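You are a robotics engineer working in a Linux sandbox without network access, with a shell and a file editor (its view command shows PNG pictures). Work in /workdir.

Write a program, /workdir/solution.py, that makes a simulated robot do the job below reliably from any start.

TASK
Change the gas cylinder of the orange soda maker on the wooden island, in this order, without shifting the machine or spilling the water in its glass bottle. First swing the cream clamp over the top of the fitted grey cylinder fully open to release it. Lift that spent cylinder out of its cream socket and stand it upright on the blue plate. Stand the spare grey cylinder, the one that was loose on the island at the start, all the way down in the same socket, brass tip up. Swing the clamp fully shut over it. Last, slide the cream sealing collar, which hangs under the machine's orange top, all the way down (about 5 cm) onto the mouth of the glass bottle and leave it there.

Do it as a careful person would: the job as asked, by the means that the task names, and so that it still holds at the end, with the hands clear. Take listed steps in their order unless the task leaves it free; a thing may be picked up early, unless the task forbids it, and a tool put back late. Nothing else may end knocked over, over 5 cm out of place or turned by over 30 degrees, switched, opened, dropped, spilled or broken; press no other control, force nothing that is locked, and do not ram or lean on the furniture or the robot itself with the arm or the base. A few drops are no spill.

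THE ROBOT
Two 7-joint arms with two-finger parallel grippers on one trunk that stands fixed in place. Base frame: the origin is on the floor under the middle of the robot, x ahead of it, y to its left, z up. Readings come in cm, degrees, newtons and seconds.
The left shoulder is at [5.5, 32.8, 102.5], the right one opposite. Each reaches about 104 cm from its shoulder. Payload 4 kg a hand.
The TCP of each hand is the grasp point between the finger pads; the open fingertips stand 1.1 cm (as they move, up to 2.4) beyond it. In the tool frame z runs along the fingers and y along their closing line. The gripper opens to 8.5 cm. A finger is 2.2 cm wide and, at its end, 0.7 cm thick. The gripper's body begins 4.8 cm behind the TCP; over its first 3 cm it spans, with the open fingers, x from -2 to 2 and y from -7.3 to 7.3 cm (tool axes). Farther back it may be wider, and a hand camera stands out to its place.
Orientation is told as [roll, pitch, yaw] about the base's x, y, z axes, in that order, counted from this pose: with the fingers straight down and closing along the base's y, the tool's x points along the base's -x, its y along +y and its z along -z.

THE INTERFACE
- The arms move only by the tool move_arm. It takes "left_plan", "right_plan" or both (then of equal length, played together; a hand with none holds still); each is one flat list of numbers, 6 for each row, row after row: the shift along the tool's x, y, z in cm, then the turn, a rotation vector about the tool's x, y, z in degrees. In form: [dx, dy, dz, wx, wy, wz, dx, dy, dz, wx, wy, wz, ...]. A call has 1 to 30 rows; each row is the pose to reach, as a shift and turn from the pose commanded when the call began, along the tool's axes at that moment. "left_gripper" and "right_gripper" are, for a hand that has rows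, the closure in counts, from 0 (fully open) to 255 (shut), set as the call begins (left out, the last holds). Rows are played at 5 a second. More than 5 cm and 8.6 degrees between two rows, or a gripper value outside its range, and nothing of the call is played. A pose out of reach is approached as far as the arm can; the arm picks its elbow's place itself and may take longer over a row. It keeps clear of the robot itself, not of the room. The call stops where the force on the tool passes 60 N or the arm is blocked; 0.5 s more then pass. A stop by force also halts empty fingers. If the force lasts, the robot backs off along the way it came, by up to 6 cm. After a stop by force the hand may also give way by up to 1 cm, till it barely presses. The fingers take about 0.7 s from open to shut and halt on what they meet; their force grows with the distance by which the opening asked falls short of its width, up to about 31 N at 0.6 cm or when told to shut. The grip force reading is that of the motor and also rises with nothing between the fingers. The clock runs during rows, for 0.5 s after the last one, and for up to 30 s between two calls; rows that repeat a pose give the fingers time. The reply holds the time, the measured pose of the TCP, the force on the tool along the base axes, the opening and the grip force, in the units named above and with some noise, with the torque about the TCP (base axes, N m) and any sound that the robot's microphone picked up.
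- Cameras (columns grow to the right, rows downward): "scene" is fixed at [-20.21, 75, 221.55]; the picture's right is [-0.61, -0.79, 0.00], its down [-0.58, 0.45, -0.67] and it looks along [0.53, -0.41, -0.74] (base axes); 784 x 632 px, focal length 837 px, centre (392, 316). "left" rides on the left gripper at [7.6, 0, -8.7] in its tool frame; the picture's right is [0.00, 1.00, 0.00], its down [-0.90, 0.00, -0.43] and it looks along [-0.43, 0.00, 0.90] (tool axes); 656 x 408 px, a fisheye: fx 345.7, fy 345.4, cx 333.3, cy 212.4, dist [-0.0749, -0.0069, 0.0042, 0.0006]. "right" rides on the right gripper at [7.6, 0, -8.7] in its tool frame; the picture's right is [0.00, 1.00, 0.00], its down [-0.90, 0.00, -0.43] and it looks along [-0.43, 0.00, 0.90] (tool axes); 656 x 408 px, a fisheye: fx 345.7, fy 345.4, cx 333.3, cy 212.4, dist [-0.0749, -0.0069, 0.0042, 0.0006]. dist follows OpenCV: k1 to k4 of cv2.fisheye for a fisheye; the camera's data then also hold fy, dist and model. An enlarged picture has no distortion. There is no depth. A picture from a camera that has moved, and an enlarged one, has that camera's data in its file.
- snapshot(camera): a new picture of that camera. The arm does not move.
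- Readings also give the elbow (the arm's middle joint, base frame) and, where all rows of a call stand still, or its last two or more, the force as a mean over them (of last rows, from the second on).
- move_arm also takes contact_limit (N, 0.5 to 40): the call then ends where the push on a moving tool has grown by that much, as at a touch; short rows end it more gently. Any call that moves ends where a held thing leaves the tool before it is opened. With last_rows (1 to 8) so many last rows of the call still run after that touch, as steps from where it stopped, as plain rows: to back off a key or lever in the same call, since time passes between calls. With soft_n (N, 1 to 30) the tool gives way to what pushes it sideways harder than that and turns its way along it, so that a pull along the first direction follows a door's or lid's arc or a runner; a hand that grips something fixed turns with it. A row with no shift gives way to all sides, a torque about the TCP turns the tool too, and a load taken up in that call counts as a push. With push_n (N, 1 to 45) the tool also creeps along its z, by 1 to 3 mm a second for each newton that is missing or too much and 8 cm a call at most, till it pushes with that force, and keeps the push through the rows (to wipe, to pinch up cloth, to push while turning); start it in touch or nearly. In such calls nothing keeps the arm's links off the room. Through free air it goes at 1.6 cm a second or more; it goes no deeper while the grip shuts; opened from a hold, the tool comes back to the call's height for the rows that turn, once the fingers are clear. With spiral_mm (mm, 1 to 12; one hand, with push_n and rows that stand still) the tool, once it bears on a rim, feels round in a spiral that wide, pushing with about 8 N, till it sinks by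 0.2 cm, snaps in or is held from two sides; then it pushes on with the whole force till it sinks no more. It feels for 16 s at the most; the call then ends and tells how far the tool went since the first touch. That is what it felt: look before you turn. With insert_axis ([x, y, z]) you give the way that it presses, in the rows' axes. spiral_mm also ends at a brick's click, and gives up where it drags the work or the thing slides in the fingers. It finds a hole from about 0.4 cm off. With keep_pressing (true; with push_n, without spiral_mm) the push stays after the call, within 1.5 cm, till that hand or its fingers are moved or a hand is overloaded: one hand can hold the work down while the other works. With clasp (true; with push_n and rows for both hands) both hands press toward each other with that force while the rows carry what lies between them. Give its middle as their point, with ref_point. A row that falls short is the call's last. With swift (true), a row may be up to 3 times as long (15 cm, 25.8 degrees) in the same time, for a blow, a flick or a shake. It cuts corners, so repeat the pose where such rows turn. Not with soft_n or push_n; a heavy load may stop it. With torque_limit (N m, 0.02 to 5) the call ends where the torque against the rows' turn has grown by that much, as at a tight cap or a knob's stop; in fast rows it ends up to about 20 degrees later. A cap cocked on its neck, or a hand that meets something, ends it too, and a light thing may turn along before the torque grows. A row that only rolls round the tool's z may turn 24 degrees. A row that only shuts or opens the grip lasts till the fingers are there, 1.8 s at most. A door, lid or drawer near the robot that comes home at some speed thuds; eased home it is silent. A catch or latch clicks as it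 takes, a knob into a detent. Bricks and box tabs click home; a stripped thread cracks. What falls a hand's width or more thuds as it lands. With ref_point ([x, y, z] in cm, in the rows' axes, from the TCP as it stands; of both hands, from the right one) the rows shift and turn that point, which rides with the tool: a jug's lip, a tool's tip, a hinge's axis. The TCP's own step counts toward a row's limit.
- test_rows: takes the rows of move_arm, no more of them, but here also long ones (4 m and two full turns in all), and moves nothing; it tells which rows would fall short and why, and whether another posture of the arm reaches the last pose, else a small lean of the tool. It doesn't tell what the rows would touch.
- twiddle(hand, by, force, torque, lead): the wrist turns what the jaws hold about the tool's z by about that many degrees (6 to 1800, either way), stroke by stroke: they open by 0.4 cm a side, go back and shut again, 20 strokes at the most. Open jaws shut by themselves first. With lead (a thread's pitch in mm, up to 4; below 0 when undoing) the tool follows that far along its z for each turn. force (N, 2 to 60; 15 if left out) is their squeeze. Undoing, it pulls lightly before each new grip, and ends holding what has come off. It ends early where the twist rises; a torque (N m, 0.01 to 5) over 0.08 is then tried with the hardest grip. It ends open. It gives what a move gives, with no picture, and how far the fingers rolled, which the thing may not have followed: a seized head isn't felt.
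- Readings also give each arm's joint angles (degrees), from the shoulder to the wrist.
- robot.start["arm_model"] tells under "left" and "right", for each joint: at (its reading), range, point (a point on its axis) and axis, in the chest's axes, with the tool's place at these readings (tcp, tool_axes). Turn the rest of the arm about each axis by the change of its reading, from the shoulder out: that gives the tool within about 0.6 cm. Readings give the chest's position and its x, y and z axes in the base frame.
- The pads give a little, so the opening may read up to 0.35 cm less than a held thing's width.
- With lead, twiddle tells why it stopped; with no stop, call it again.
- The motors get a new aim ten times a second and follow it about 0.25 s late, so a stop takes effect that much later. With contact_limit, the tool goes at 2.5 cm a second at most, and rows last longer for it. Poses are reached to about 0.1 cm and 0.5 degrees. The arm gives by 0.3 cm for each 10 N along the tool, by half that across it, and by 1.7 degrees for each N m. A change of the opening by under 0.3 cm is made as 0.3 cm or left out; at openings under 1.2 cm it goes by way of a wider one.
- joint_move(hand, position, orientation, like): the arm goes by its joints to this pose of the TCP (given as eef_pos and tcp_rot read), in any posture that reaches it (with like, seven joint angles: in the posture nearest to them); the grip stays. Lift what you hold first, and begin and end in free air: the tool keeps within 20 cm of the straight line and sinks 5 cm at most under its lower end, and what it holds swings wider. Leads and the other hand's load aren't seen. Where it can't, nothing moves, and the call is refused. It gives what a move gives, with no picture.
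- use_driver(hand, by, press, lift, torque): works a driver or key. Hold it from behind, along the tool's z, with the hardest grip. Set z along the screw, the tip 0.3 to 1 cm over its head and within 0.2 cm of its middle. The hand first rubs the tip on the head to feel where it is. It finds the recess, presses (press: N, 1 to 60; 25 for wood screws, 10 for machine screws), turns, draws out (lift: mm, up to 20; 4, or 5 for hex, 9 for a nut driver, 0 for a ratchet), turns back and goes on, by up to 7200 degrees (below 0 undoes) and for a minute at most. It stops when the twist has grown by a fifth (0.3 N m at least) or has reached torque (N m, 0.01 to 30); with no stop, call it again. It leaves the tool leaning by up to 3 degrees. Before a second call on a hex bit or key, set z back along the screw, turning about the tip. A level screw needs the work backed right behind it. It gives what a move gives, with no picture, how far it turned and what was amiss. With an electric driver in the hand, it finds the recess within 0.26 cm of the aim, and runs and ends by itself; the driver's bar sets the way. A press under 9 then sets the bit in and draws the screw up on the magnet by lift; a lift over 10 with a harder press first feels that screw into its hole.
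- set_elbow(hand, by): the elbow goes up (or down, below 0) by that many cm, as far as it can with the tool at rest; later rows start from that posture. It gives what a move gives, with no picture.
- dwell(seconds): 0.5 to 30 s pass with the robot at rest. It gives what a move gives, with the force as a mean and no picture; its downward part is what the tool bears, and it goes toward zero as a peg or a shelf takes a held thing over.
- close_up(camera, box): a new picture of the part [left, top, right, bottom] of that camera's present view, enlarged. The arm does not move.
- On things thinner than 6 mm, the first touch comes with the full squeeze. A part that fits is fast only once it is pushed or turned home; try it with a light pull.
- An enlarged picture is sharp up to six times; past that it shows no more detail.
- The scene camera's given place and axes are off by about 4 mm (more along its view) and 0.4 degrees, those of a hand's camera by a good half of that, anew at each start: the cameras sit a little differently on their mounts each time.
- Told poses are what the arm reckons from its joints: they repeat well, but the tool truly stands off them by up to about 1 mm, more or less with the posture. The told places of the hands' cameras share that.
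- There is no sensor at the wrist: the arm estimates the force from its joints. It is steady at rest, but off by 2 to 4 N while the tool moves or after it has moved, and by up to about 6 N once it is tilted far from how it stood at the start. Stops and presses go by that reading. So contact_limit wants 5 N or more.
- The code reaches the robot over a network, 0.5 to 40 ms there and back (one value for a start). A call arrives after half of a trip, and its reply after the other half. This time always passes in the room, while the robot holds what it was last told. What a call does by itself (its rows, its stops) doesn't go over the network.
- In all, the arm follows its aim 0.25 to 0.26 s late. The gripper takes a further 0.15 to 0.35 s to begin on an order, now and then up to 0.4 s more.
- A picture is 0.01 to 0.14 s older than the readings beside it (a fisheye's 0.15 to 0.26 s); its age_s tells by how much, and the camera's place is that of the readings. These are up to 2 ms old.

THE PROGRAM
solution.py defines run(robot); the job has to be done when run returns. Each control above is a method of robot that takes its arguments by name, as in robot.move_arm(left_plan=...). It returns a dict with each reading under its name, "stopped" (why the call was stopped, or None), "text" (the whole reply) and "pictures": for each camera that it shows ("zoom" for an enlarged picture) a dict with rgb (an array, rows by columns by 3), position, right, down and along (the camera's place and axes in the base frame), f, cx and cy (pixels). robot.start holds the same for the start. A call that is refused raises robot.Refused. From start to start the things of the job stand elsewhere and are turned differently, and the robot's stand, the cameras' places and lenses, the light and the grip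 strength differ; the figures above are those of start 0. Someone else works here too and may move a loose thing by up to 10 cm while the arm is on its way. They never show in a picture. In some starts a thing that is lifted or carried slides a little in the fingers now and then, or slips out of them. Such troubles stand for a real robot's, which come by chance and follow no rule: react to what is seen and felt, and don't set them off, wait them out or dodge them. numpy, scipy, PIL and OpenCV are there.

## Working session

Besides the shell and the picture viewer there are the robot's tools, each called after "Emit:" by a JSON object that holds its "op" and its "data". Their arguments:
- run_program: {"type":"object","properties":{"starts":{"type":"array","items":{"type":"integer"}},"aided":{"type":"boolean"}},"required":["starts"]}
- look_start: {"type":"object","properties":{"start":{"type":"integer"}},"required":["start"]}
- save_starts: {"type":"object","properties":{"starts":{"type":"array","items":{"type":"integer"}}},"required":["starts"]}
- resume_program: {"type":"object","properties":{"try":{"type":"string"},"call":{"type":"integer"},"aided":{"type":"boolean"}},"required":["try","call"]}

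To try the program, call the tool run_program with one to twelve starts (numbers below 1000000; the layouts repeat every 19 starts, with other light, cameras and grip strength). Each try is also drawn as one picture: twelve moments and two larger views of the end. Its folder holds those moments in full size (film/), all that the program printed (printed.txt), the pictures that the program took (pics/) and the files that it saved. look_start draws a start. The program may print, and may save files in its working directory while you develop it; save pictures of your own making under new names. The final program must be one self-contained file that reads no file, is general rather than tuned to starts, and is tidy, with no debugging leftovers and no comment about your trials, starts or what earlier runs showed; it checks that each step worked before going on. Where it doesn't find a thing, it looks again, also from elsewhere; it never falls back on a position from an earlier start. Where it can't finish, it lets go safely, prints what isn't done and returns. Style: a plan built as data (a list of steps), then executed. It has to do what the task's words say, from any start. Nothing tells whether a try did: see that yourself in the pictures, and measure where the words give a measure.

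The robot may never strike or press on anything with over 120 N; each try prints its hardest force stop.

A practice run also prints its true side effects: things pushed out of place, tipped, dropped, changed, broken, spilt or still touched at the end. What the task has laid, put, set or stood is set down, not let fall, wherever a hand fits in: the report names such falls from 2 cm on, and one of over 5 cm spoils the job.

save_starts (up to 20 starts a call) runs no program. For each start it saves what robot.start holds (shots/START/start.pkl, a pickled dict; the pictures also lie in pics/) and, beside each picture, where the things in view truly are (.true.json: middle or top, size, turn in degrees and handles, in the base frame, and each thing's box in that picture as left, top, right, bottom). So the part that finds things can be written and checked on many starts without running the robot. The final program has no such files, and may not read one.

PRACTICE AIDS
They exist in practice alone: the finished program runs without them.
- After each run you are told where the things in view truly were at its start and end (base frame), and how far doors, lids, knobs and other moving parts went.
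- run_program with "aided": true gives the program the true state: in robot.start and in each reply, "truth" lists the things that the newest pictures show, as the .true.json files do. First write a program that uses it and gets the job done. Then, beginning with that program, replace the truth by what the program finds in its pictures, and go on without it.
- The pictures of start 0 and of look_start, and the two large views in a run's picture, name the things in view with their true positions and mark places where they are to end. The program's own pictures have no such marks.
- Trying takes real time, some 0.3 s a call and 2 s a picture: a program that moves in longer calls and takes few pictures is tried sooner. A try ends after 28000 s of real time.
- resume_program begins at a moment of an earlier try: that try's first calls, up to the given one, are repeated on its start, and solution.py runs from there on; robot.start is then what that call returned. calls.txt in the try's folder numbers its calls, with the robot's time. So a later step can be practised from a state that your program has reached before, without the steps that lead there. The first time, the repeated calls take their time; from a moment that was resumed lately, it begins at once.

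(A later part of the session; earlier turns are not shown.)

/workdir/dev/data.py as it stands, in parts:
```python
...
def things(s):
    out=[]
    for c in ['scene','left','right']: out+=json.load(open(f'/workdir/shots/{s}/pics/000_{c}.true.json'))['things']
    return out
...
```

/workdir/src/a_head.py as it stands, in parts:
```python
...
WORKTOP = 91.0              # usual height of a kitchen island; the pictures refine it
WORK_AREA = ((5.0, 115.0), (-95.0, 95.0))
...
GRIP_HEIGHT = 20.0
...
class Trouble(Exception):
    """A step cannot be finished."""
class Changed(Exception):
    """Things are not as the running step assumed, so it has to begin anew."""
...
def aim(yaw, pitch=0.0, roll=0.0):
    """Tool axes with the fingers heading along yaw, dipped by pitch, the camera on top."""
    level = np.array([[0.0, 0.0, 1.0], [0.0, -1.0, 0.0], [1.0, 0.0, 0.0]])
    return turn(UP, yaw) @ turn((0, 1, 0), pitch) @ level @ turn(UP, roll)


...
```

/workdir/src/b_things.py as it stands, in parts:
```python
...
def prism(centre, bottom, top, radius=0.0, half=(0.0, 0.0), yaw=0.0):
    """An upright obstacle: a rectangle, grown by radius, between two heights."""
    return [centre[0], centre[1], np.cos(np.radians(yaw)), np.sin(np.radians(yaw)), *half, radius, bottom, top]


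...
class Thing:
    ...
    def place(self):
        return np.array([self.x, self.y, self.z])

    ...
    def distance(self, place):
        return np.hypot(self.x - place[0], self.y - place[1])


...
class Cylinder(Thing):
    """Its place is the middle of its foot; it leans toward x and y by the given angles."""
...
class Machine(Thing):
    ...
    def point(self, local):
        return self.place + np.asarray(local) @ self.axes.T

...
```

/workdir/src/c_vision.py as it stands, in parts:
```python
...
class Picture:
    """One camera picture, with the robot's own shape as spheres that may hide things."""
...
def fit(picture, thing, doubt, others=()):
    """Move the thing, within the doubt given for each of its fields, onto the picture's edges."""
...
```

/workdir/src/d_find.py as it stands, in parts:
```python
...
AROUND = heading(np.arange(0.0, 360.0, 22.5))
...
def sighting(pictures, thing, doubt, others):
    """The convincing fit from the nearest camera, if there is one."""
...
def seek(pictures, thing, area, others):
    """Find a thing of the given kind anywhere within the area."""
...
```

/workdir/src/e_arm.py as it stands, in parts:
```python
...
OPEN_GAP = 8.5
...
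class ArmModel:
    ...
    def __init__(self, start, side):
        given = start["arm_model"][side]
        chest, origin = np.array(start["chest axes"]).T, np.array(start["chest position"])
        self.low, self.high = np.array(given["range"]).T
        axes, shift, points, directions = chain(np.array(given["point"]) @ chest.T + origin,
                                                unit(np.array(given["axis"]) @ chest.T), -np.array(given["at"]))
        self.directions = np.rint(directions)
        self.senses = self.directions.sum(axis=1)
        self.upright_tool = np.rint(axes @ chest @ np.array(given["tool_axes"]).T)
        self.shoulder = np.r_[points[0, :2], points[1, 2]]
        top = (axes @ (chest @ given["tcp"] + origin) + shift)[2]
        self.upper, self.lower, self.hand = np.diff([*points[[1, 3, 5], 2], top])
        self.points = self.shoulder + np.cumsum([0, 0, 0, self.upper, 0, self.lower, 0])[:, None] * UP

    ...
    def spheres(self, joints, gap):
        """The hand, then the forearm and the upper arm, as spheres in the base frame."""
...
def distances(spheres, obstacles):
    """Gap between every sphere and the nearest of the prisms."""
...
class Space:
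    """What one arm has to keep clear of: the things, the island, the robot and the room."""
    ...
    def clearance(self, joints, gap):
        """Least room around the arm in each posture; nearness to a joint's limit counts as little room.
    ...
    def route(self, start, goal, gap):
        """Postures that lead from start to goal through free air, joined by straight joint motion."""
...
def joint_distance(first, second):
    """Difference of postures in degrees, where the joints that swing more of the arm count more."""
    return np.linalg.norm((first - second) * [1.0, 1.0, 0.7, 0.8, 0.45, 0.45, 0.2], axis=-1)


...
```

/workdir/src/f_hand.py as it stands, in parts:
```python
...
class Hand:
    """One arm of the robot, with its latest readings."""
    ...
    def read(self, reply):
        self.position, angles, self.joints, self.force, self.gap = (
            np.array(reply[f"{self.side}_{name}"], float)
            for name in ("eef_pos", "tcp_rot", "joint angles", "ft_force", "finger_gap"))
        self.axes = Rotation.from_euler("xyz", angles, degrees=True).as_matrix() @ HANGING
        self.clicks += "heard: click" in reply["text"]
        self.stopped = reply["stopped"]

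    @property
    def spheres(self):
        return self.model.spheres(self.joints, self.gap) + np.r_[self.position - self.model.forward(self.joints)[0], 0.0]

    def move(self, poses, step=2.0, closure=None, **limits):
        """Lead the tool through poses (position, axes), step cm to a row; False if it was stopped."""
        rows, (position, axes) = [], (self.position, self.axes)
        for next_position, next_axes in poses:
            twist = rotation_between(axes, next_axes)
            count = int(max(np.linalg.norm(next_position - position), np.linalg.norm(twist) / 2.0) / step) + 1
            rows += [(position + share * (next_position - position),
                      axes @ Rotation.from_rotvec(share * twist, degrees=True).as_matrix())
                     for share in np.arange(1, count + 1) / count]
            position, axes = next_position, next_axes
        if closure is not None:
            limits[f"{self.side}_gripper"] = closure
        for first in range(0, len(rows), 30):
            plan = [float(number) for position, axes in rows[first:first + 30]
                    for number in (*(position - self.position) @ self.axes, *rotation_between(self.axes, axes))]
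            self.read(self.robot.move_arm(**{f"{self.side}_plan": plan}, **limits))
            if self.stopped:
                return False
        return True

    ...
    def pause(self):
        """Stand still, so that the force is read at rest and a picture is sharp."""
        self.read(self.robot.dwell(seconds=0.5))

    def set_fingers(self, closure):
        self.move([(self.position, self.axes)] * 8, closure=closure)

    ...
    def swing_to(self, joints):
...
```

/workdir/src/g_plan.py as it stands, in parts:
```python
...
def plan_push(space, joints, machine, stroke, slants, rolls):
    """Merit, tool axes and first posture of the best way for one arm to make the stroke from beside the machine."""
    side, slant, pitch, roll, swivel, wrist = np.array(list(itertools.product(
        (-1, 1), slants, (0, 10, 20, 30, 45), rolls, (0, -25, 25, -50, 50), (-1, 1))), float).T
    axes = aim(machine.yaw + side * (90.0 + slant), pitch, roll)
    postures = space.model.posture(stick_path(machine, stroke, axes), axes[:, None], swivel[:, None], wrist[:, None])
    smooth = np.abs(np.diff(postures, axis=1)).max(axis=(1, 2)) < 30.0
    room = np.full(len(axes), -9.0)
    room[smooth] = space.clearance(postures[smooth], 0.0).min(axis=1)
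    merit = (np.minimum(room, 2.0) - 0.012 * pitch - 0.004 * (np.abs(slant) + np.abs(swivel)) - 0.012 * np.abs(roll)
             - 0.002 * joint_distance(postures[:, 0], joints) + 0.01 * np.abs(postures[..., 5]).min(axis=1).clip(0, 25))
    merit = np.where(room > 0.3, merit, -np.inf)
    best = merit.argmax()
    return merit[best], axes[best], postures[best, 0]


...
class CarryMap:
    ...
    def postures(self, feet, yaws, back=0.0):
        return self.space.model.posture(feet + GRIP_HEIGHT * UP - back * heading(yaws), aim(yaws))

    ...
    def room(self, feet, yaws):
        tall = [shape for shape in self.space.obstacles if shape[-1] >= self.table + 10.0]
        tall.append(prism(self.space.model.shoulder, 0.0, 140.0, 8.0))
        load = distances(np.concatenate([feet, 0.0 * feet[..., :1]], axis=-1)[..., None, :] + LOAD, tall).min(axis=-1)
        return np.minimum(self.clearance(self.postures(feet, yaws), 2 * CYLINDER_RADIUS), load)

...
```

```bash
cd /workdir; python3 - <<'E'
s=open('src/e_arm.py').read()
s=s.replace('''        self.low, self.high = np.array(given["range"]).T
''','''        self.low, self.high = np.array(given["range"]).T
        self.low[3] = 15.0      # a straight elbow can hardly be steered
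''')
open('src/e_arm.py','w').write(s)
s=open('src/g_plan.py').read()
s=s.replace('''    room = np.full(len(axes), -9.0)
    room[smooth] = space.clearance(postures[smooth], 0.0).min(axis=1)
    merit = (np.minimum(room, 2.0) - 0.012 * pitch - 0.004 * (np.abs(slant) + np.abs(swivel)) - 0.012 * np.abs(roll)
             - 0.002 * joint_distance(postures[:, 0], joints) + 0.01 * np.abs(postures[..., 5]).min(axis=1).clip(0, 25))
    merit = np.where(room > 0.3, merit, -np.inf)
''','''    room = np.full(postures.shape[:2], -9.0)
    room[smooth] = np.minimum(space.clearance(postures[smooth], 0.0), 2.5)
    merit = (0.6 * room.min(axis=1) + room.mean(axis=1) + 0.015 * np.abs(postures[..., 5]).min(axis=1).clip(0, 25)
             - 0.012 * (pitch + np.abs(roll)) - 0.004 * (np.abs(slant) + np.abs(swivel))
             - 0.002 * joint_distance(postures[:, 0], joints))
    merit = np.where(room.min(axis=1) > 0.3, merit, -np.inf)
''')
open('src/g_plan.py','w').write(s)
s=open('src/f_hand.py').read()
s=s.replace('''    def move(self, poses''','''    @property
    def posture(self):
        """The model's joint angles for the present pose; they differ a little from the real arm's."""
        _, _, swivel, _, _, bend, _ = self.joints * self.model.senses
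        posture = self.model.posture(self.position, self.axes, swivel, np.sign(bend))
        return posture if np.abs(posture - self.joints).max() < 20.0 else self.joints

    def viewpoint(self, x, y, z, yaw, pitch):
        """Posture for a pose that is given for the left hand and mirrored for the right."""
        mirror = np.sign(self.model.shoulder[1])
        return self.model.posture(np.array([x, mirror * y, z]), aim(mirror * yaw, pitch), 0.0, 1.0)

    def move(self, poses''')
open('src/f_hand.py','w').write(s)
E
cat > src/h_world.py <<'E'


# ---------------------------------------------------------------- knowing the scene

REST = (44.0, 40.0, 141.0, -10.0, 35.0)     # x, y, z, yaw and pitch of a hand that is out of the way
VIEWPOINTS = [(38.0, 52.0, 141.0, 15.0, 55.0), (52.0, 22.0, 141.0, -20.0, 45.0),
              (62.0, 50.0, 141.0, -25.0, 50.0), (28.0, 58.0, 141.0, 45.0, 50.0)]
UNSEEN = prism((85.0, 0.0), 0.0, WORKTOP + 35.0, half=(57.0, 150.0))    # where things may be, until all are found
MOVED = 2.0                                 # a thing seen this far from its known place has been moved
CLOSE = 55.0                                # within this distance a hand's camera measures well
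TITLES = {"machine": "soda maker", "plate": "blue plate", "spare": "spare cylinder", "spent": "spent cylinder"}


class World:
    """What is known of the things and the arms, and the means to look and to get about."""

    def __init__(self, robot):
        self.robot = robot
        self.hands = [Hand(robot, "left"), Hand(robot, "right")]
        self.things = {}
        self.grip = None                    # the hold on a cylinder, while one is in a hand
        self.socket = None                  # where the fitted cylinder stood, as the hand that took it saw it
        self.island = np.zeros((0, 3))      # points of the island's top on which something has stood
        self.scene_correction = np.zeros(3)

    @property
    def machine(self):
        return self.things["machine"]

    def other(self, hand):
        return self.hands[hand is self.hands[0]]

    def others(self, name):
        return [thing for key, thing in self.things.items() if key != name]

    def note(self, name, thing):
        """Record where a standing thing is."""
        self.things[name] = thing
        footprint = (thing.point([(x, y, 0.0) for x in (-4.7, 18.8) for y in (-7.0, 7.0)]) if name == "machine"
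                     else thing.place + (9.0 if name == "plate" else 5.0) * AROUND)
        self.island = np.vstack([self.island, footprint])

    def space(self, hand, without=(), other_at_rest=True):
        """The room around an arm, leaving out the named things and parts of the machine."""
        other = self.other(hand)
        obstacles = [shape for name, thing in self.things.items() if name not in without
                     for shape in thing.obstacles(without)]
        return Space(hand.model, obstacles + [UNSEEN] * (len(self.things) < len(TITLES)),
                     other.model.spheres(other.viewpoint(*REST), OPEN_GAP) if other_at_rest else other.spheres)

    def travel(self, hand, goal):
        """Take an empty hand to a posture, looking again on the way where it nears a loose thing."""
        stops = self.space(hand, other_at_rest=False).route(hand.posture, goal, hand.gap)
        for first, second in zip(stops, stops[1:]):
            for joints in np.linspace(first, second, int(joint_distance(first, second) / 22.0) + 2)[1:]:
                loose = [shape for thing in self.things.values() for shape in thing.obstacles()]
                if len(self.things) == len(TITLES) and distances(hand.model.spheres(joints, hand.gap), loose).min() < 12.0:
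                    self.look(hand)
                hand.swing_to(joints)

    def rest(self, hand):
        if joint_distance(hand.joints, hand.viewpoint(*REST)) > 10.0:
            self.travel(hand, hand.viewpoint(*REST))

    def go_to_work(self, hand, posture, closure):
        self.rest(self.other(hand))
        self.travel(hand, posture)
        hand.set_fingers(closure)

    def picture(self, hand=None):
        """A new picture from a hand's camera, or else from the scene camera."""
        if hand:
            hand.pause()
        camera = hand.side if hand else "scene"
        return Picture(self.robot.snapshot(camera=camera)["pictures"][camera],
                       np.vstack([each.spheres for each in self.hands]), 0.0 if hand else self.scene_correction)

    def find(self, name, pictures, reach=14.0):
        """Fit a known thing where it was, or else seek it nearby."""
        thing, others = self.things[name], self.others(name)
        middle = thing.point((10.2, 0.0, 0.0)) if name == "machine" else thing.place
        return (sighting(pictures, thing, thing.DOUBT, others)
                or seek(pictures, thing, middle[:2, None] + [-reach, reach], others))

    def look(self, hand, needed=None, own=None):
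        """Check the standing things in new pictures; the needed one has to be seen. Returns the hand's picture."""
        own = own or self.picture(hand)
        pictures, changes = [own, self.picture()], []
        for name, thing in list(self.things.items()):
            if self.grip and name == self.grip.name:
                continue
            found = self.find(name, pictures)
            if not found and name == needed:
                found = self.find(name, [self.picture(self.other(hand))])
                if not found:
                    self.search(name, thing)
                    raise Changed(f"the {TITLES[name]} had to be sought from elsewhere")
            if found and found.thing.distance(thing.place) > MOVED:
                changes.append(TITLES[name])
                self.note(name, found.thing)
            elif found and found.distance < CLOSE:
                self.things[name] = found.thing
        if changes:
            raise Changed(f"moved: the {' and the '.join(changes)}")
        return own

    def search(self, name, kind, pictures=()):
        """Find a thing anywhere on the island, taking the free hands to new viewpoints until it is seen."""
        pictures = list(pictures)
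        free = [hand for hand in self.hands if not (self.grip and self.grip.hand is hand)]
        for viewpoint in [None] * bool(pictures) + [REST] + VIEWPOINTS:
            if viewpoint:
                for hand in free:
                    self.travel(hand, hand.viewpoint(*viewpoint))
                pictures += [self.picture()] + [self.picture(hand) for hand in free]
            found = seek(pictures[-6:], kind, WORK_AREA, self.others(name))
            if found:
                return self.note(name, found.thing)
        raise Trouble(f"the {TITLES[name]} is nowhere to be seen")

    def align_scene_camera(self, picture):
        """Correct the scene camera's place, so that it sees the machine where the hands do."""
        found = fit(picture, self.machine, {"x": 1.5, "y": 1.5, "yaw": 0.5}, self.others("machine"))
        if found.convincing:
            self.scene_correction = self.scene_correction + self.machine.place - found.thing.place
            picture.eye += self.machine.place - found.thing.place
E
cat > src/i_steps.py <<'E'


# ---------------------------------------------------------------- holding a cylinder

class Grip:
    """How a cylinder lies in a hand, in the tool's frame."""

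    def __init__(self, hand, name, cylinder):
        self.hand, self.name = hand, name
        self.unloaded = hand.force[2]
        self.update(cylinder)

    def update(self, cylinder):
        self.foot = (cylinder.place - self.hand.position) @ self.hand.axes
        self.axis = cylinder.axes[:, 2] @ self.hand.axes

    @property
    def cylinder(self):
        return Cylinder(*(self.hand.position + self.hand.axes @ self.foot),
                        *np.degrees(np.arcsin((self.hand.axes @ self.axis)[:2])))

    @property
    def yaw(self):
        return np.degrees(np.arctan2(self.hand.axes[1, 2], self.hand.axes[0, 2]))

    @property
    def bearing(self):
        """Whether the hand carries the cylinder's weight."""
        return self.hand.force[2] < self.unloaded - 0.5 * CYLINDER_WEIGHT

    @property
    def sound(self):
        """Whether the cylinder still lies about as it was taken."""
        return -self.foot[0] < GRIP_HEIGHT + 2.0 and self.axis[0] > np.cos(np.radians(4.0))

    def pose(self, foot, yaw):
        """The tool pose that holds the cylinder upright with its foot at the given place."""
        axes = aim(yaw) @ Rotation.align_vectors([[1.0, 0.0, 0.0]], [self.axis])[0].as_matrix()
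        return foot - axes @ self.foot, axes


def check_grip(world):
    """See whether the held cylinder has slid or tilted; returns the picture."""
    grip = world.grip
    picture, believed = world.picture(grip.hand), grip.cylinder
    others = world.others(grip.name)
    found = fit(picture, believed, {"x": 0.1, "y": 0.1, "z": 0.3, "lean_x": 0.5, "lean_y": 0.5}, others)
    note("grip", found, believed)
    if found.hits < 3 * found.misses or not found.convincing:
        fits = [found]
        for slide, lean in itertools.product((0.0, 1.5, 3.0, 4.5, 6.0), (0.0, -6.0, 6.0, -14.0, 14.0)):
            axes = Rotation.from_rotvec(lean * grip.hand.axes[:, 1], degrees=True).as_matrix() @ believed.axes
            guess = Cylinder(*(grip.hand.position + axes @ believed.axes.T @ (believed.place - grip.hand.position)
                               - slide * axes[:, 2]), *np.degrees(np.arcsin(axes[:2, 2])))
            fits.append(fit(picture, guess, {"x": 0.3, "y": 0.3, "z": 0.7, "lean_x": 1.5, "lean_y": 1.5}, others))
        found = max(fits, key=lambda each: each.hits - each.misses)
        note("regrip", found, believed)
    world.things[grip.name] = grip.cylinder
    return picture
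E
```

```text
(no output)
```

```bash
cd /workdir; ls; ls src dev runs; wc -l src/*.py; cat dev/build.sh; cat src/a_head.py src/b_things.py
```

```text
dev
pics
runs
shots
solution.py
src
start0
truth.py
v
dev:
base.py
build.sh
cam.py
col.py
collect.py
data.py
det.py
kin.py
mont.py
phys.py
pl.py
slip.py
t.py
t1.py
t2.py
tune.py
vt.py

runs:
002_start0
003_start0
004_start0
005_start0
006_start10
007_start0
008_start0
008_start19
008_start38
008_start57
008_start76
008_start95
012_start100
012_start101
012_start102
012_start103

src:
a_head.py
b_things.py
c_vision.py
d_find.py
e_arm.py
f_hand.py
g_plan.py
h_world.py
i_steps.py
   78 src/a_head.py
  164 src/b_things.py
  195 src/c_vision.py
   91 src/d_find.py
  179 src/e_arm.py
   92 src/f_hand.py
  152 src/g_plan.py
  126 src/h_world.py
   59 src/i_steps.py
 1136 total
cd /workdir/src; cat [a-z]_*.py > /workdir/solution.py
"""Change the gas cylinder of the soda maker.

The things are found by fitting their outlines to the camera pictures. Every motion is
rehearsed on a model of the arm and of the things before it is made, and every step of PLAN
is checked by sight or touch before the next one begins. Lengths are in cm, angles in
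degrees, forces in N. Heights of parts are counted from the island's top.
"""
import itertools
import warnings
from dataclasses import dataclass, replace

import cv2
import numpy as np
from scipy import ndimage
from scipy.sparse import csr_matrix
from scipy.sparse.csgraph import dijkstra
from scipy.spatial import ConvexHull
from scipy.spatial.transform import Rotation

UP = np.array([0.0, 0.0, 1.0])
WORKTOP = 91.0              # usual height of a kitchen island; the pictures refine it
WORK_AREA = ((5.0, 115.0), (-95.0, 95.0))

# Gas cylinder: (height, radius) along its outline.
BODY_PROFILE = [(0.0, 2.75), (0.3, 3.0), (23.4, 3.0), (25.0, 2.8), (26.0, 2.42), (26.9, 1.8), (27.5, 1.1)]
TIP_PROFILE = [(27.5, 1.05), (30.0, 1.05)]
CYLINDER_RADIUS = 3.0
GRIP_HEIGHT = 20.0

PLATE_RADIUS, PLATE_RIM, PLATE_FLOOR = 10.5, 2.1, 0.5

# Machine frame: origin under the socket's middle, x toward the bottle, z up.
SOCKET_FLOOR, SOCKET_RIM, SOCKET_RADIUS = 1.8, 4.8, 3.85
HINGE = np.array([3.8, 0.0, 33.5])
CLAMP_THICKNESS, CLAMP_OPEN = 1.5, 100.0
COLLAR_TRAVEL = 5.3
HANDLE_TOP = np.array([19.0, 0.0, 27.2])


class Trouble(Exception):
    """A step cannot be finished."""


class Changed(Exception):
    """Things are not as the running step assumed, so it has to begin anew."""


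# ---------------------------------------------------------------- geometry

def unit(vector):
    return vector / np.maximum(np.linalg.norm(vector, axis=-1, keepdims=True), 1e-9)


def wrap(angle):
    return (angle + 180.0) % 360.0 - 180.0


def turn(axis, angle):
    """Rotation matrices about one axis, for an array of angles."""
    x, y, z = axis
    cross = np.array([[0.0, -z, y], [z, 0.0, -x], [-y, x, 0.0]])
    angle = np.radians(angle)[..., None, None]
    return np.eye(3) + np.sin(angle) * cross + (1.0 - np.cos(angle)) * (cross @ cross)


def aim(yaw, pitch=0.0, roll=0.0):
    """Tool axes with the fingers heading along yaw, dipped by pitch, the camera on top."""
    level = np.array([[0.0, 0.0, 1.0], [0.0, -1.0, 0.0], [1.0, 0.0, 0.0]])
    return turn(UP, yaw) @ turn((0, 1, 0), pitch) @ level @ turn(UP, roll)


def heading(yaw):
    return turn(UP, yaw)[..., 0]


def rotation_between(first, second):
    """Rotation vector in degrees, in the first frame's axes, that leads to the second."""
    return Rotation.from_matrix(first.T @ second).as_rotvec(degrees=True)


# ---------------------------------------------------------------- models of the things

class Solid:
    """A convex part, known by its corner points."""

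    def __init__(self, points):
        hull = ConvexHull(points)
        self.points = points[hull.vertices]
        self.faces = np.unique(hull.equations.round(4), axis=0)

    @classmethod
    def turned(cls, profile, x=0.0, y=0.0, sides=36):
        around = heading(np.arange(sides) * 360.0 / sides)
        return cls(np.vstack([around * radius + [x, y, height] for height, radius in profile]))

    @classmethod
    def block(cls, low, high, rounding):
        ball = unit(np.array([p for p in itertools.product((-1, -0.4, 0, 0.4, 1), repeat=3)
                              if max(np.abs(p)) == 1]))
        corners = itertools.product(*zip(np.add(low, rounding), np.subtract(high, rounding)))
        return cls(np.vstack([corner + rounding * ball for corner in np.array(list(corners))]))

    def outline(self, eye, spacing):
        """Points along the silhouette seen from eye, and the silhouette's direction there."""
        rays = unit(self.points - eye)
        ahead = unit(rays.mean(axis=0))
        right = unit(np.cross(ahead, [0.01, 0.02, 1.0]))
        flat = rays @ np.array([right, np.cross(ahead, right)]).T / np.maximum(rays @ ahead, 0.05)[:, None]
        loop = self.points[cv2.convexHull(flat.astype(np.float32) * 1000, returnPoints=False)[:, 0]]
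        loop = np.vstack([loop, loop[:1]])
        sides = np.diff(loop, axis=0)
        run = np.r_[0.0, np.cumsum(np.linalg.norm(sides, axis=1))]
        at = np.arange(spacing / 2, run[-1], spacing)
        side = np.searchsorted(run, at) - 1
        along = unit(sides[side])
        return loop[side] + along * (at - run[side])[:, None], along

    def hides(self, eye, points):
        """Whether the part lies between eye and each point."""
        height = self.faces[:, :3] @ eye + self.faces[:, 3]
        slope = (points - eye) @ self.faces[:, :3].T
        share = -height / np.where(np.abs(slope) < 1e-9, 1e-9, slope)
        enter = np.where(slope < 0, share, 0.0).max(axis=1)
        leave = np.where(slope >= 0, share, 1.0).min(axis=1)
        return (enter < leave) & (enter < 1.0 - 0.1 / np.linalg.norm(points - eye, axis=1))


BODY, TIP = Solid.turned(BODY_PROFILE), Solid.turned(TIP_PROFILE, sides=24)
DISH = Solid.turned([(1.8, PLATE_RADIUS), (PLATE_RIM, PLATE_RADIUS)], sides=60)
FRAME = [Solid.block((4.2, -6.85, 29.7), (16.2, 6.85, 33.5), 0.95),
         Solid.block((-4.7, -6.95, 0.0), (18.8, 6.95, SOCKET_FLOOR), 0.75),
         Solid.turned([(SOCKET_FLOOR, SOCKET_RADIUS), (SOCKET_RIM, SOCKET_RADIUS)]),
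         Solid.turned([(SOCKET_FLOOR, 0.7), (29.7, 0.7)], 5.3, 6.0, 12),
         Solid.turned([(SOCKET_FLOOR, 0.7), (29.7, 0.7)], 5.3, -6.0, 12),
         Solid.turned([(33.5, 1.95), (34.1, 1.95)], 11.2, 0.0, 24)]
CLAMP = Solid.block((-8.0, -2.2, -CLAMP_THICKNESS), (-0.2, 2.2, 0.0), 0.25)
COLLAR = [Solid.turned([(25.55, 3.2), (27.2, 3.2)], 12.2),
          Solid(Solid.turned([(15.4, 0.75), (20.75, 0.75)], 26.45, 0.0, 12).points[:, ::-1])]


def prism(centre, bottom, top, radius=0.0, half=(0.0, 0.0), yaw=0.0):
    """An upright obstacle: a rectangle, grown by radius, between two heights."""
    return [centre[0], centre[1], np.cos(np.radians(yaw)), np.sin(np.radians(yaw)), *half, radius, bottom, top]


@dataclass(frozen=True)
class Thing:
    """Every kind has parts to be seen, obstacles to be avoided, and the hits and doubt of a fit."""
    x: float = 0.0
    y: float = 0.0
    z: float = WORKTOP

    @property
    def place(self):
        return np.array([self.x, self.y, self.z])

    def at(self, place):
        return replace(self, x=place[0], y=place[1], z=place[2])

    def distance(self, place):
        return np.hypot(self.x - place[0], self.y - place[1])


@dataclass(frozen=True)
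class Cylinder(Thing):
    """Its place is the middle of its foot; it leans toward x and y by the given angles."""
    lean_x: float = 0.0
    lean_y: float = 0.0

    LEAST_HITS = 28
    DOUBT = {"x": 1.0, "y": 1.0, "z": 0.15}

    @property
    def axes(self):
        return Rotation.from_rotvec([-self.lean_y, self.lean_x, 0.0], degrees=True).as_matrix()

    @property
    def lean(self):
        return np.hypot(self.lean_x, self.lean_y)

    def parts(self):
        axes = self.axes
        return [(BODY, axes, self.place), (TIP, axes, self.place)]

    def obstacles(self, without=()):
        return [prism(self.place, self.z, self.z + height, radius)
                for height, radius in ((25.3, CYLINDER_RADIUS), (27.0, 2.2), (30.0, 1.1))]


@dataclass(frozen=True)
class Plate(Thing):
    LEAST_HITS = 25
    DOUBT = {"x": 1.0, "y": 1.0}

    def parts(self):
        return [(DISH, np.eye(3), self.place)]

    def obstacles(self, without=()):
        return [prism(self.place, self.z, self.z + PLATE_RIM, PLATE_RADIUS)]


@dataclass(frozen=True)
class Machine(Thing):
    yaw: float = 0.0
    clamp: float = 0.0
    collar: float = 0.0

    LEAST_HITS = 80
    DOUBT = {"x": 0.8, "y": 0.8, "z": 0.15, "yaw": 1.5}

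    @property
    def axes(self):
        return turn(UP, self.yaw)

    def point(self, local):
        return self.place + np.asarray(local) @ self.axes.T

    @property
    def fitted(self):
        return Cylinder(self.x, self.y, self.z + SOCKET_FLOOR)

    def parts(self):
        axes = self.axes
        return ([(solid, axes, self.place) for solid in FRAME]
                + [(CLAMP, axes @ turn((0, 1, 0), self.clamp), self.point(HINGE))]
                + [(solid, axes, self.place - self.collar * UP) for solid in COLLAR])

    def obstacles(self, without=()):
        def shape(x, y, bottom, top, radius=0.0, half=(0.0, 0.0)):
            return prism(self.point((x, y, 0.0)), self.z + bottom, self.z + top, radius, half, self.yaw)

        swept = CLAMP.points @ turn((0, 1, 0), self.clamp).T + HINGE
        low, high = swept.min(axis=0), swept.max(axis=0)
        shapes = {
            "frame": [shape(6.9, 0, 0, SOCKET_FLOOR, half=(11.75, 7.0)),
                      shape(0, 0, 0, SOCKET_RIM, SOCKET_RADIUS),
                      shape(5.3, 6, 0, 30.0, 0.7), shape(5.3, -6, 0, 30.0, 0.7),
                      shape(10.2, 0, 29.7, 33.5, 0.95, (5.05, 5.9)), shape(11.2, 0, 33.0, 34.5, 2.0),
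                      shape(12.2, 0, 0, 16.0, 4.4), shape(12.2, 0, 0, 30.0, 3.5)],
            "clamp": [shape((low[0] + high[0]) / 2, 0, low[2], high[2], half=((high[0] - low[0]) / 2, 2.25))],
            "handle": [shape(18.0, 0, 25.5 - self.collar, 27.1 - self.collar, half=(3.0, 0.8))]}
        return [item for name, items in shapes.items() if name not in without for item in items]
```

```bash
cd /workdir; cat src/c_vision.py src/d_find.py
```

```text
# ---------------------------------------------------------------- pictures

class Picture:
    """One camera picture, with the robot's own shape as spheres that may hide things."""

    def __init__(self, data, spheres, correction=0.0):
        self.eye = np.array(data["position"], float) + correction
        self.axes = np.array([data["right"], data["down"], data["along"]], float)
        self.focal = np.array([data["f"], data.get("fy", data["f"])], float)
        self.centre = np.array([data["cx"], data["cy"]], float) - 0.5
        self.lens = data["dist"] if data.get("model") == "fisheye" else None
        self.colour = cv2.GaussianBlur(np.log(data["rgb"].astype(np.float32) + 12.0), (0, 0), 0.8)
        self.size = np.array(self.colour.shape[1::-1])
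        self.spheres = spheres[np.linalg.norm(spheres[:, :3] - self.eye, axis=1) > spheres[:, 3] + 1.0] + [0, 0, 0, 0.55]

    def project(self, points):
        seen = (points - self.eye) @ self.axes.T
        if self.lens is None:
            scale = 1.0 / np.maximum(seen[..., 2], 1e-3)
        else:
            off = np.maximum(np.hypot(seen[..., 0], seen[..., 1]), 1e-9)
            angle = np.minimum(np.arctan2(off, seen[..., 2]), 1.5)
            scale = angle * np.polyval([*self.lens[::-1], 1.0], angle ** 2) / off
        return self.centre + self.focal * seen[..., :2] * scale[..., None]

    def sample(self, pixels):
        """Logarithms of red, green and blue at an array of pixel positions."""
        flat = pixels.reshape(-1, 2).astype(np.float32)
        padded = np.pad(flat, ((0, 1024 - len(flat) % 1024), (0, 0))).reshape(-1, 1024, 2)
        colours = cv2.remap(self.colour, padded, None, cv2.INTER_LINEAR, borderMode=cv2.BORDER_REPLICATE)
        return colours.reshape(-1, 3)[:len(flat)].reshape(*pixels.shape[:-1], 3)

    def shows(self, points, parts=()):
        """Whether each point lies in the picture with neither the robot nor parts before it."""
        pixels = self.project(points)
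        visible = np.all((pixels > 3) & (pixels < self.size - 4), axis=-1)
        if self.lens is not None:
            visible &= np.linalg.norm(pixels - self.centre, axis=-1) < 0.49 * self.size[0]
        offsets = self.spheres[:, :3] - self.eye
        depth = unit(points - self.eye) @ offsets.T
        grazed = (offsets ** 2).sum(axis=1) - depth ** 2 < self.spheres[:, 3] ** 2
        nearer = (depth > 0) & (depth < np.linalg.norm(points - self.eye, axis=-1)[..., None])
        visible &= ~(grazed & nearer).any(axis=-1)
        for solid, axes, origin in parts:
            visible[visible] = ~solid.hides((self.eye - origin) @ axes, (points[visible] - origin) @ axes)
        return visible

    def covered(self, parts):
        """Mask of the pixels that show the robot or the given parts."""
        mask = np.zeros(self.colour.shape[:2], np.uint8)
        loops = [solid.outline((self.eye - origin) @ axes, 0.5)[0] @ axes.T + origin for solid, axes, origin in parts]
        circle = heading(np.arange(0, 360, 20))[:, :2]
        for sphere in self.spheres:
            ray = unit(sphere[:3] - self.eye)
            right = unit(np.cross(ray, [0.01, 0.02, 1.0]))
            if ray @ self.axes[2] > 0.3:
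                loops.append(sphere[:3] + sphere[3] * circle @ np.array([right, np.cross(ray, right)]))
        for loop in loops:
            cv2.fillPoly(mask, [np.clip(self.project(loop), -5000, 5000).astype(np.int32)], 1)
        if self.lens is not None:
            rows, columns = np.indices(mask.shape)
            mask[np.hypot(columns - self.centre[0], rows - self.centre[1]) > 0.49 * self.size[0]] = 1
        return np.pad(mask, 1, constant_values=1).astype(bool)

    def probe(self, points, covered):
        """Colours at the points, and whether each one is in plain view."""
        pixels = self.project(points)
        cell = np.clip(np.rint(pixels) + 1, 0, self.size + 1).astype(int)
        return self.sample(pixels), ~covered[cell[..., 1], cell[..., 0]]


def pinkness(colour):
    """High on the orange machine; near zero on wood, cream, grey and blue."""
    return colour @ np.array([1.0, -1.6, 0.6], np.float32)


def blueness(colour):
    return colour[..., 2] - colour[..., 0]


def contrast(first, second):
    """Difference of two colours, in which a change of hue counts more than one of shade."""
    step = first - second
    shade = step.mean(axis=-1)
    return np.sqrt(shade ** 2 + 2.0 * ((step - shade[..., None]) ** 2).sum(axis=-1))


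# ---------------------------------------------------------------- fitting outlines

class Outline:
    """The visible outline of a thing in one picture, and the edges that lie across it."""

    def __init__(self, picture, thing, others):
        self.picture = picture
        parts = thing.parts()
        spacing = max(0.15, 5.0 * np.linalg.norm(parts[0][2] + 15 * UP - picture.eye) / picture.focal[0])
        self.local, normals = [], []
        for index, (solid, axes, origin) in enumerate(parts):
            points, along = solid.outline((picture.eye - origin) @ axes, spacing)
            keep = picture.shows(points @ axes.T + origin, parts[:index] + parts[index + 1:] + others)
            points, along = points[keep], along[keep]
            self.local.append(points)
            normals.append(unit(picture.project((points + 0.02 * along) @ axes.T + origin)
                                - picture.project(points @ axes.T + origin))[:, ::-1] * [1, -1])
        self.normals = np.vstack(normals)
        self.pixels = self.project(thing)

    def project(self, thing):
        return self.picture.project(np.vstack(
            [points @ axes.T + origin for points, (_, axes, origin) in zip(self.local, thing.parts())]))

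    def shift(self, thing):
        """How far each point moves across the outline if the thing lies as given."""
        return ((self.project(thing) - self.pixels) * self.normals).sum(axis=1)

    def edges(self, reach):
        """Edge strength from -reach to reach pixels across the outline."""
        across = np.arange(-reach - 1, reach + 2)[None, :, None, None] * self.normals[:, None, None]
        beside = np.array([-2.0, 0.0, 2.0])[:, None] * (self.normals[:, ::-1] * [1, -1])[:, None, None]
        strip = self.picture.sample(self.pixels[:, None, None] + across + beside)
        line = strip.mean(axis=2)
        oblique = contrast(strip[:, 1:-1, 0], strip[:, 1:-1, 2]) / 2
        return np.maximum(contrast(line[:, 2:], line[:, :-2]) - oblique, 0.0)


@dataclass(frozen=True)
class Fit:
    thing: Thing
    hits: int           # points of the visible outline that lie on an edge
    misses: int         # those that do not
    distance: float     # from the camera

    @property
    def convincing(self):
        return self.hits >= self.thing.LEAST_HITS and self.hits > 1.4 * self.misses


def moved(thing, names, steps):
    return replace(thing, **{name: getattr(thing, name) + step for name, step in zip(names, steps)})


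def best_trials(edges, slopes, trials, blur, total):
    """The trial steps that bring most of the outline onto edges, the best first."""
    last = edges.shape[1] - 1
    ridge = (edges >= ndimage.maximum_filter1d(edges, 3, axis=1)) * edges / (edges + 0.2)
    gain = np.max([ridge[:, np.clip(np.arange(last + 1) + offset, 0, last)] * np.exp(-0.5 * (offset / blur) ** 2)
                   for offset in range(-int(2 * blur) - 1, int(2 * blur) + 2)], axis=0)
    columns = np.clip(np.rint(trials @ slopes.T).astype(int) + last // 2, 0, last)
    merit = gain[np.arange(len(edges)), columns].mean(axis=1) - 0.004 * ((total + trials) ** 2).sum(axis=1)
    return trials[np.argsort(-merit)[:25]]


def fine_step(edges, slopes, total):
    """Robust least-squares step onto the nearest edges, and which points then lie on one."""
    rows, reach = np.arange(len(edges)), edges.shape[1] // 2
    ridge = (edges[:, 1:-1] >= edges[:, :-2]) & (edges[:, 1:-1] >= edges[:, 2:])
    peak = (ridge * edges[:, 1:-1] * np.exp(-0.5 * (np.arange(1 - reach, reach) / 2.5) ** 2)).argmax(axis=1) + 1
    before, top, after = (edges[rows, peak + offset] for offset in (-1, 0, 1))
    miss = peak - reach + np.clip((after - before) / np.maximum(2 * (2 * top - before - after), 1e-6), -1, 1)
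    strong = ridge[rows, peak - 1] * top / (top + 0.1)
    step = np.zeros_like(total)
    for _ in range(5):
        weight = strong / (1.0 + (miss - slopes @ step) ** 2) / 2.0
        step = np.linalg.solve(slopes.T @ (weight[:, None] * slopes) + np.eye(len(total)),
                               slopes.T @ (weight * miss) - total)
    return step, (np.abs(miss - slopes @ step) < 1.5) & (strong > 0.4)


def fit(picture, thing, doubt, others=()):
    """Move the thing, within the doubt given for each of its fields, onto the picture's edges."""
    names, scale = list(doubt), np.array(list(doubt.values()), float)
    others = [part for other in others for part in other.parts()]
    distance = np.linalg.norm(thing.place + 15.0 * UP - picture.eye)
    random = np.random.default_rng(0)
    total, spread = np.zeros(len(names)), np.eye(len(names))
    for searching in [True] * 4 + [False] * 3:
        outline = Outline(picture, thing, others)
        if len(outline.pixels) < thing.LEAST_HITS:
            return Fit(thing, 0, 0, distance)
        slopes = np.column_stack([outline.shift(moved(thing, names, 0.02 * step)) / 0.02 for step in np.diag(scale)])
        if searching:
            sway = np.sqrt(((slopes @ spread) * slopes).sum(axis=1))
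            trials = random.multivariate_normal(np.zeros(len(names)), spread, 2500)
            trials[0] = 0.0
            best = best_trials(outline.edges(int(np.clip(3.0 * np.percentile(sway, 90), 4, 90))),
                               slopes, trials, max(0.7, 0.15 * np.percentile(sway, 75)), total)
            step = best[0]
            spread = (best - step).T @ (best - step) / len(best) + 0.04 * spread
        else:
            step, on_edge = fine_step(outline.edges(4), slopes, total)
        total += step
        thing = moved(thing, names, step * scale)
    return Fit(thing, int(on_edge.sum()), int((~on_edge).sum()), distance)


# ---------------------------------------------------------------- finding the things

AROUND = heading(np.arange(0.0, 360.0, 22.5))


def disc_score(picture, covered, places, height, inner, outer, feature, full):
    """How much of a ring round each place is higher in the feature than a wider ring."""
    inside, inside_seen = picture.probe(places[:, None] + height * UP + inner * AROUND, covered)
    outside, outside_seen = picture.probe(places[:, None] + height * UP + outer * AROUND, covered)
    step = np.clip((feature(inside) - feature(outside)) / full, -1.0, 1.0)
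    return (step * (inside_seen & outside_seen)).mean(axis=1)


def machine_score(picture, covered, places):
    return disc_score(picture, covered, places, 32.0, 4.5, 12.0, pinkness, 0.3)


def plate_score(picture, covered, places):
    return disc_score(picture, covered, places, 1.5, 8.5, 12.5, blueness, 0.8)


def cylinder_score(picture, covered, places):
    """How much the picture shows a grey column with a brass tip at each place."""
    aside = 4.6 * unit(np.cross(places - picture.eye, UP))[:, None]
    axis = places[:, None] + np.arange(3.0, 26.0, 2.0)[:, None] * UP
    (body, seen), (left, left_seen), (right, right_seen) = (
        picture.probe(axis + side * aside, covered) for side in (0, -1, 1))
    tip, tip_seen = picture.probe(places + 29.0 * UP, covered)
    grey = np.clip((blueness(body) - np.median(blueness(body)) - 0.25) / 0.25, -1.0, 1.0)
    edge = np.minimum(np.where(left_seen, contrast(body, left), 0.3), np.where(right_seen, contrast(body, right), 0.3))
    column = (np.minimum(grey, edge / 0.4 - 0.2) * seen).mean(axis=1)
    brass = np.clip((blueness(body[:, -1]) - blueness(tip)) / 0.4 - 1.0, -1.0, 1.0) * (tip_seen & seen[:, -1])
    return column + 0.4 * np.minimum(brass, 2.0 * grey[:, -1])


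def likely_places(pictures, score, area, others):
    """The best few peaks of a score, summed over the pictures, within an area of the island's top."""
    xs, ys = (np.arange(low, high, 1.25) for low, high in area)
    places = np.stack(np.meshgrid(xs, ys, [WORKTOP]), axis=-1).reshape(-1, 3)
    parts = [part for other in others for part in other.parts()]
    total = sum(ndimage.maximum_filter(score(picture, picture.covered(parts), places).reshape(len(ys), -1), 3)
                for picture in pictures)
    tall = [shape for other in others for shape in other.obstacles() if shape[-1] > WORKTOP + 3.0]
    if score is cylinder_score:
        total *= distances(np.c_[places + 2.0 * UP, 0.0 * places[:, 0]], tall).reshape(total.shape) > 2.0
    total = ndimage.gaussian_filter(total, 1.5)
    peaks = np.flatnonzero((total == ndimage.maximum_filter(total, 5)) & (total > 0.05))
    return places[peaks[np.argsort(-total.ravel()[peaks])[:5]]]


def machine_guesses(pictures, machine, top):
    """The machine with its orange top over the given place, in the turns that match the edges best."""
    def merit(guess):
        strength = np.concatenate([Outline(picture, guess, []).edges(5).max(axis=1) for picture in pictures])
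        return -(strength / (strength + 0.3)).sum() / (len(strength) + 20)

    return sorted((replace(machine.at(top - 10.2 * heading(yaw)), yaw=yaw) for yaw in range(0, 360, 15)), key=merit)[:6]


def sighting(pictures, thing, doubt, others):
    """The convincing fit from the nearest camera, if there is one."""
    for picture in sorted(pictures, key=lambda picture: np.linalg.norm(picture.eye - thing.place)):
        found = fit(picture, thing, doubt, others)
        if found.convincing:
            return found
    return None


def seek(pictures, thing, area, others):
    """Find a thing of the given kind anywhere within the area."""
    score = {Machine: machine_score, Plate: plate_score, Cylinder: cylinder_score}[type(thing)]
    for place in likely_places(pictures, score, area, others):
        if isinstance(thing, Machine):
            guesses, doubt = machine_guesses(pictures, thing, place), {"x": 2.0, "y": 2.0, "yaw": 8.0}
        else:
            guesses, doubt = [thing.at((*place[:2], thing.z))], {"x": 2.0, "y": 2.0}
        for guess in guesses:
            found = sighting(pictures, guess, doubt, others)
            if found:
                return found
    return None


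def gauge(picture, machine, part, values, doubt, others):
    """The machine with its clamp or collar where the picture shows it, or None."""
    fits = [fit(picture, replace(machine, **{part: value}), {"x": 0.1, "y": 0.1, "z": 0.1, "yaw": 0.3, part: doubt}, others)
            for value in values]
    best = max(fits, key=lambda found: found.hits - found.misses)
    return best.thing if best.convincing else None
```

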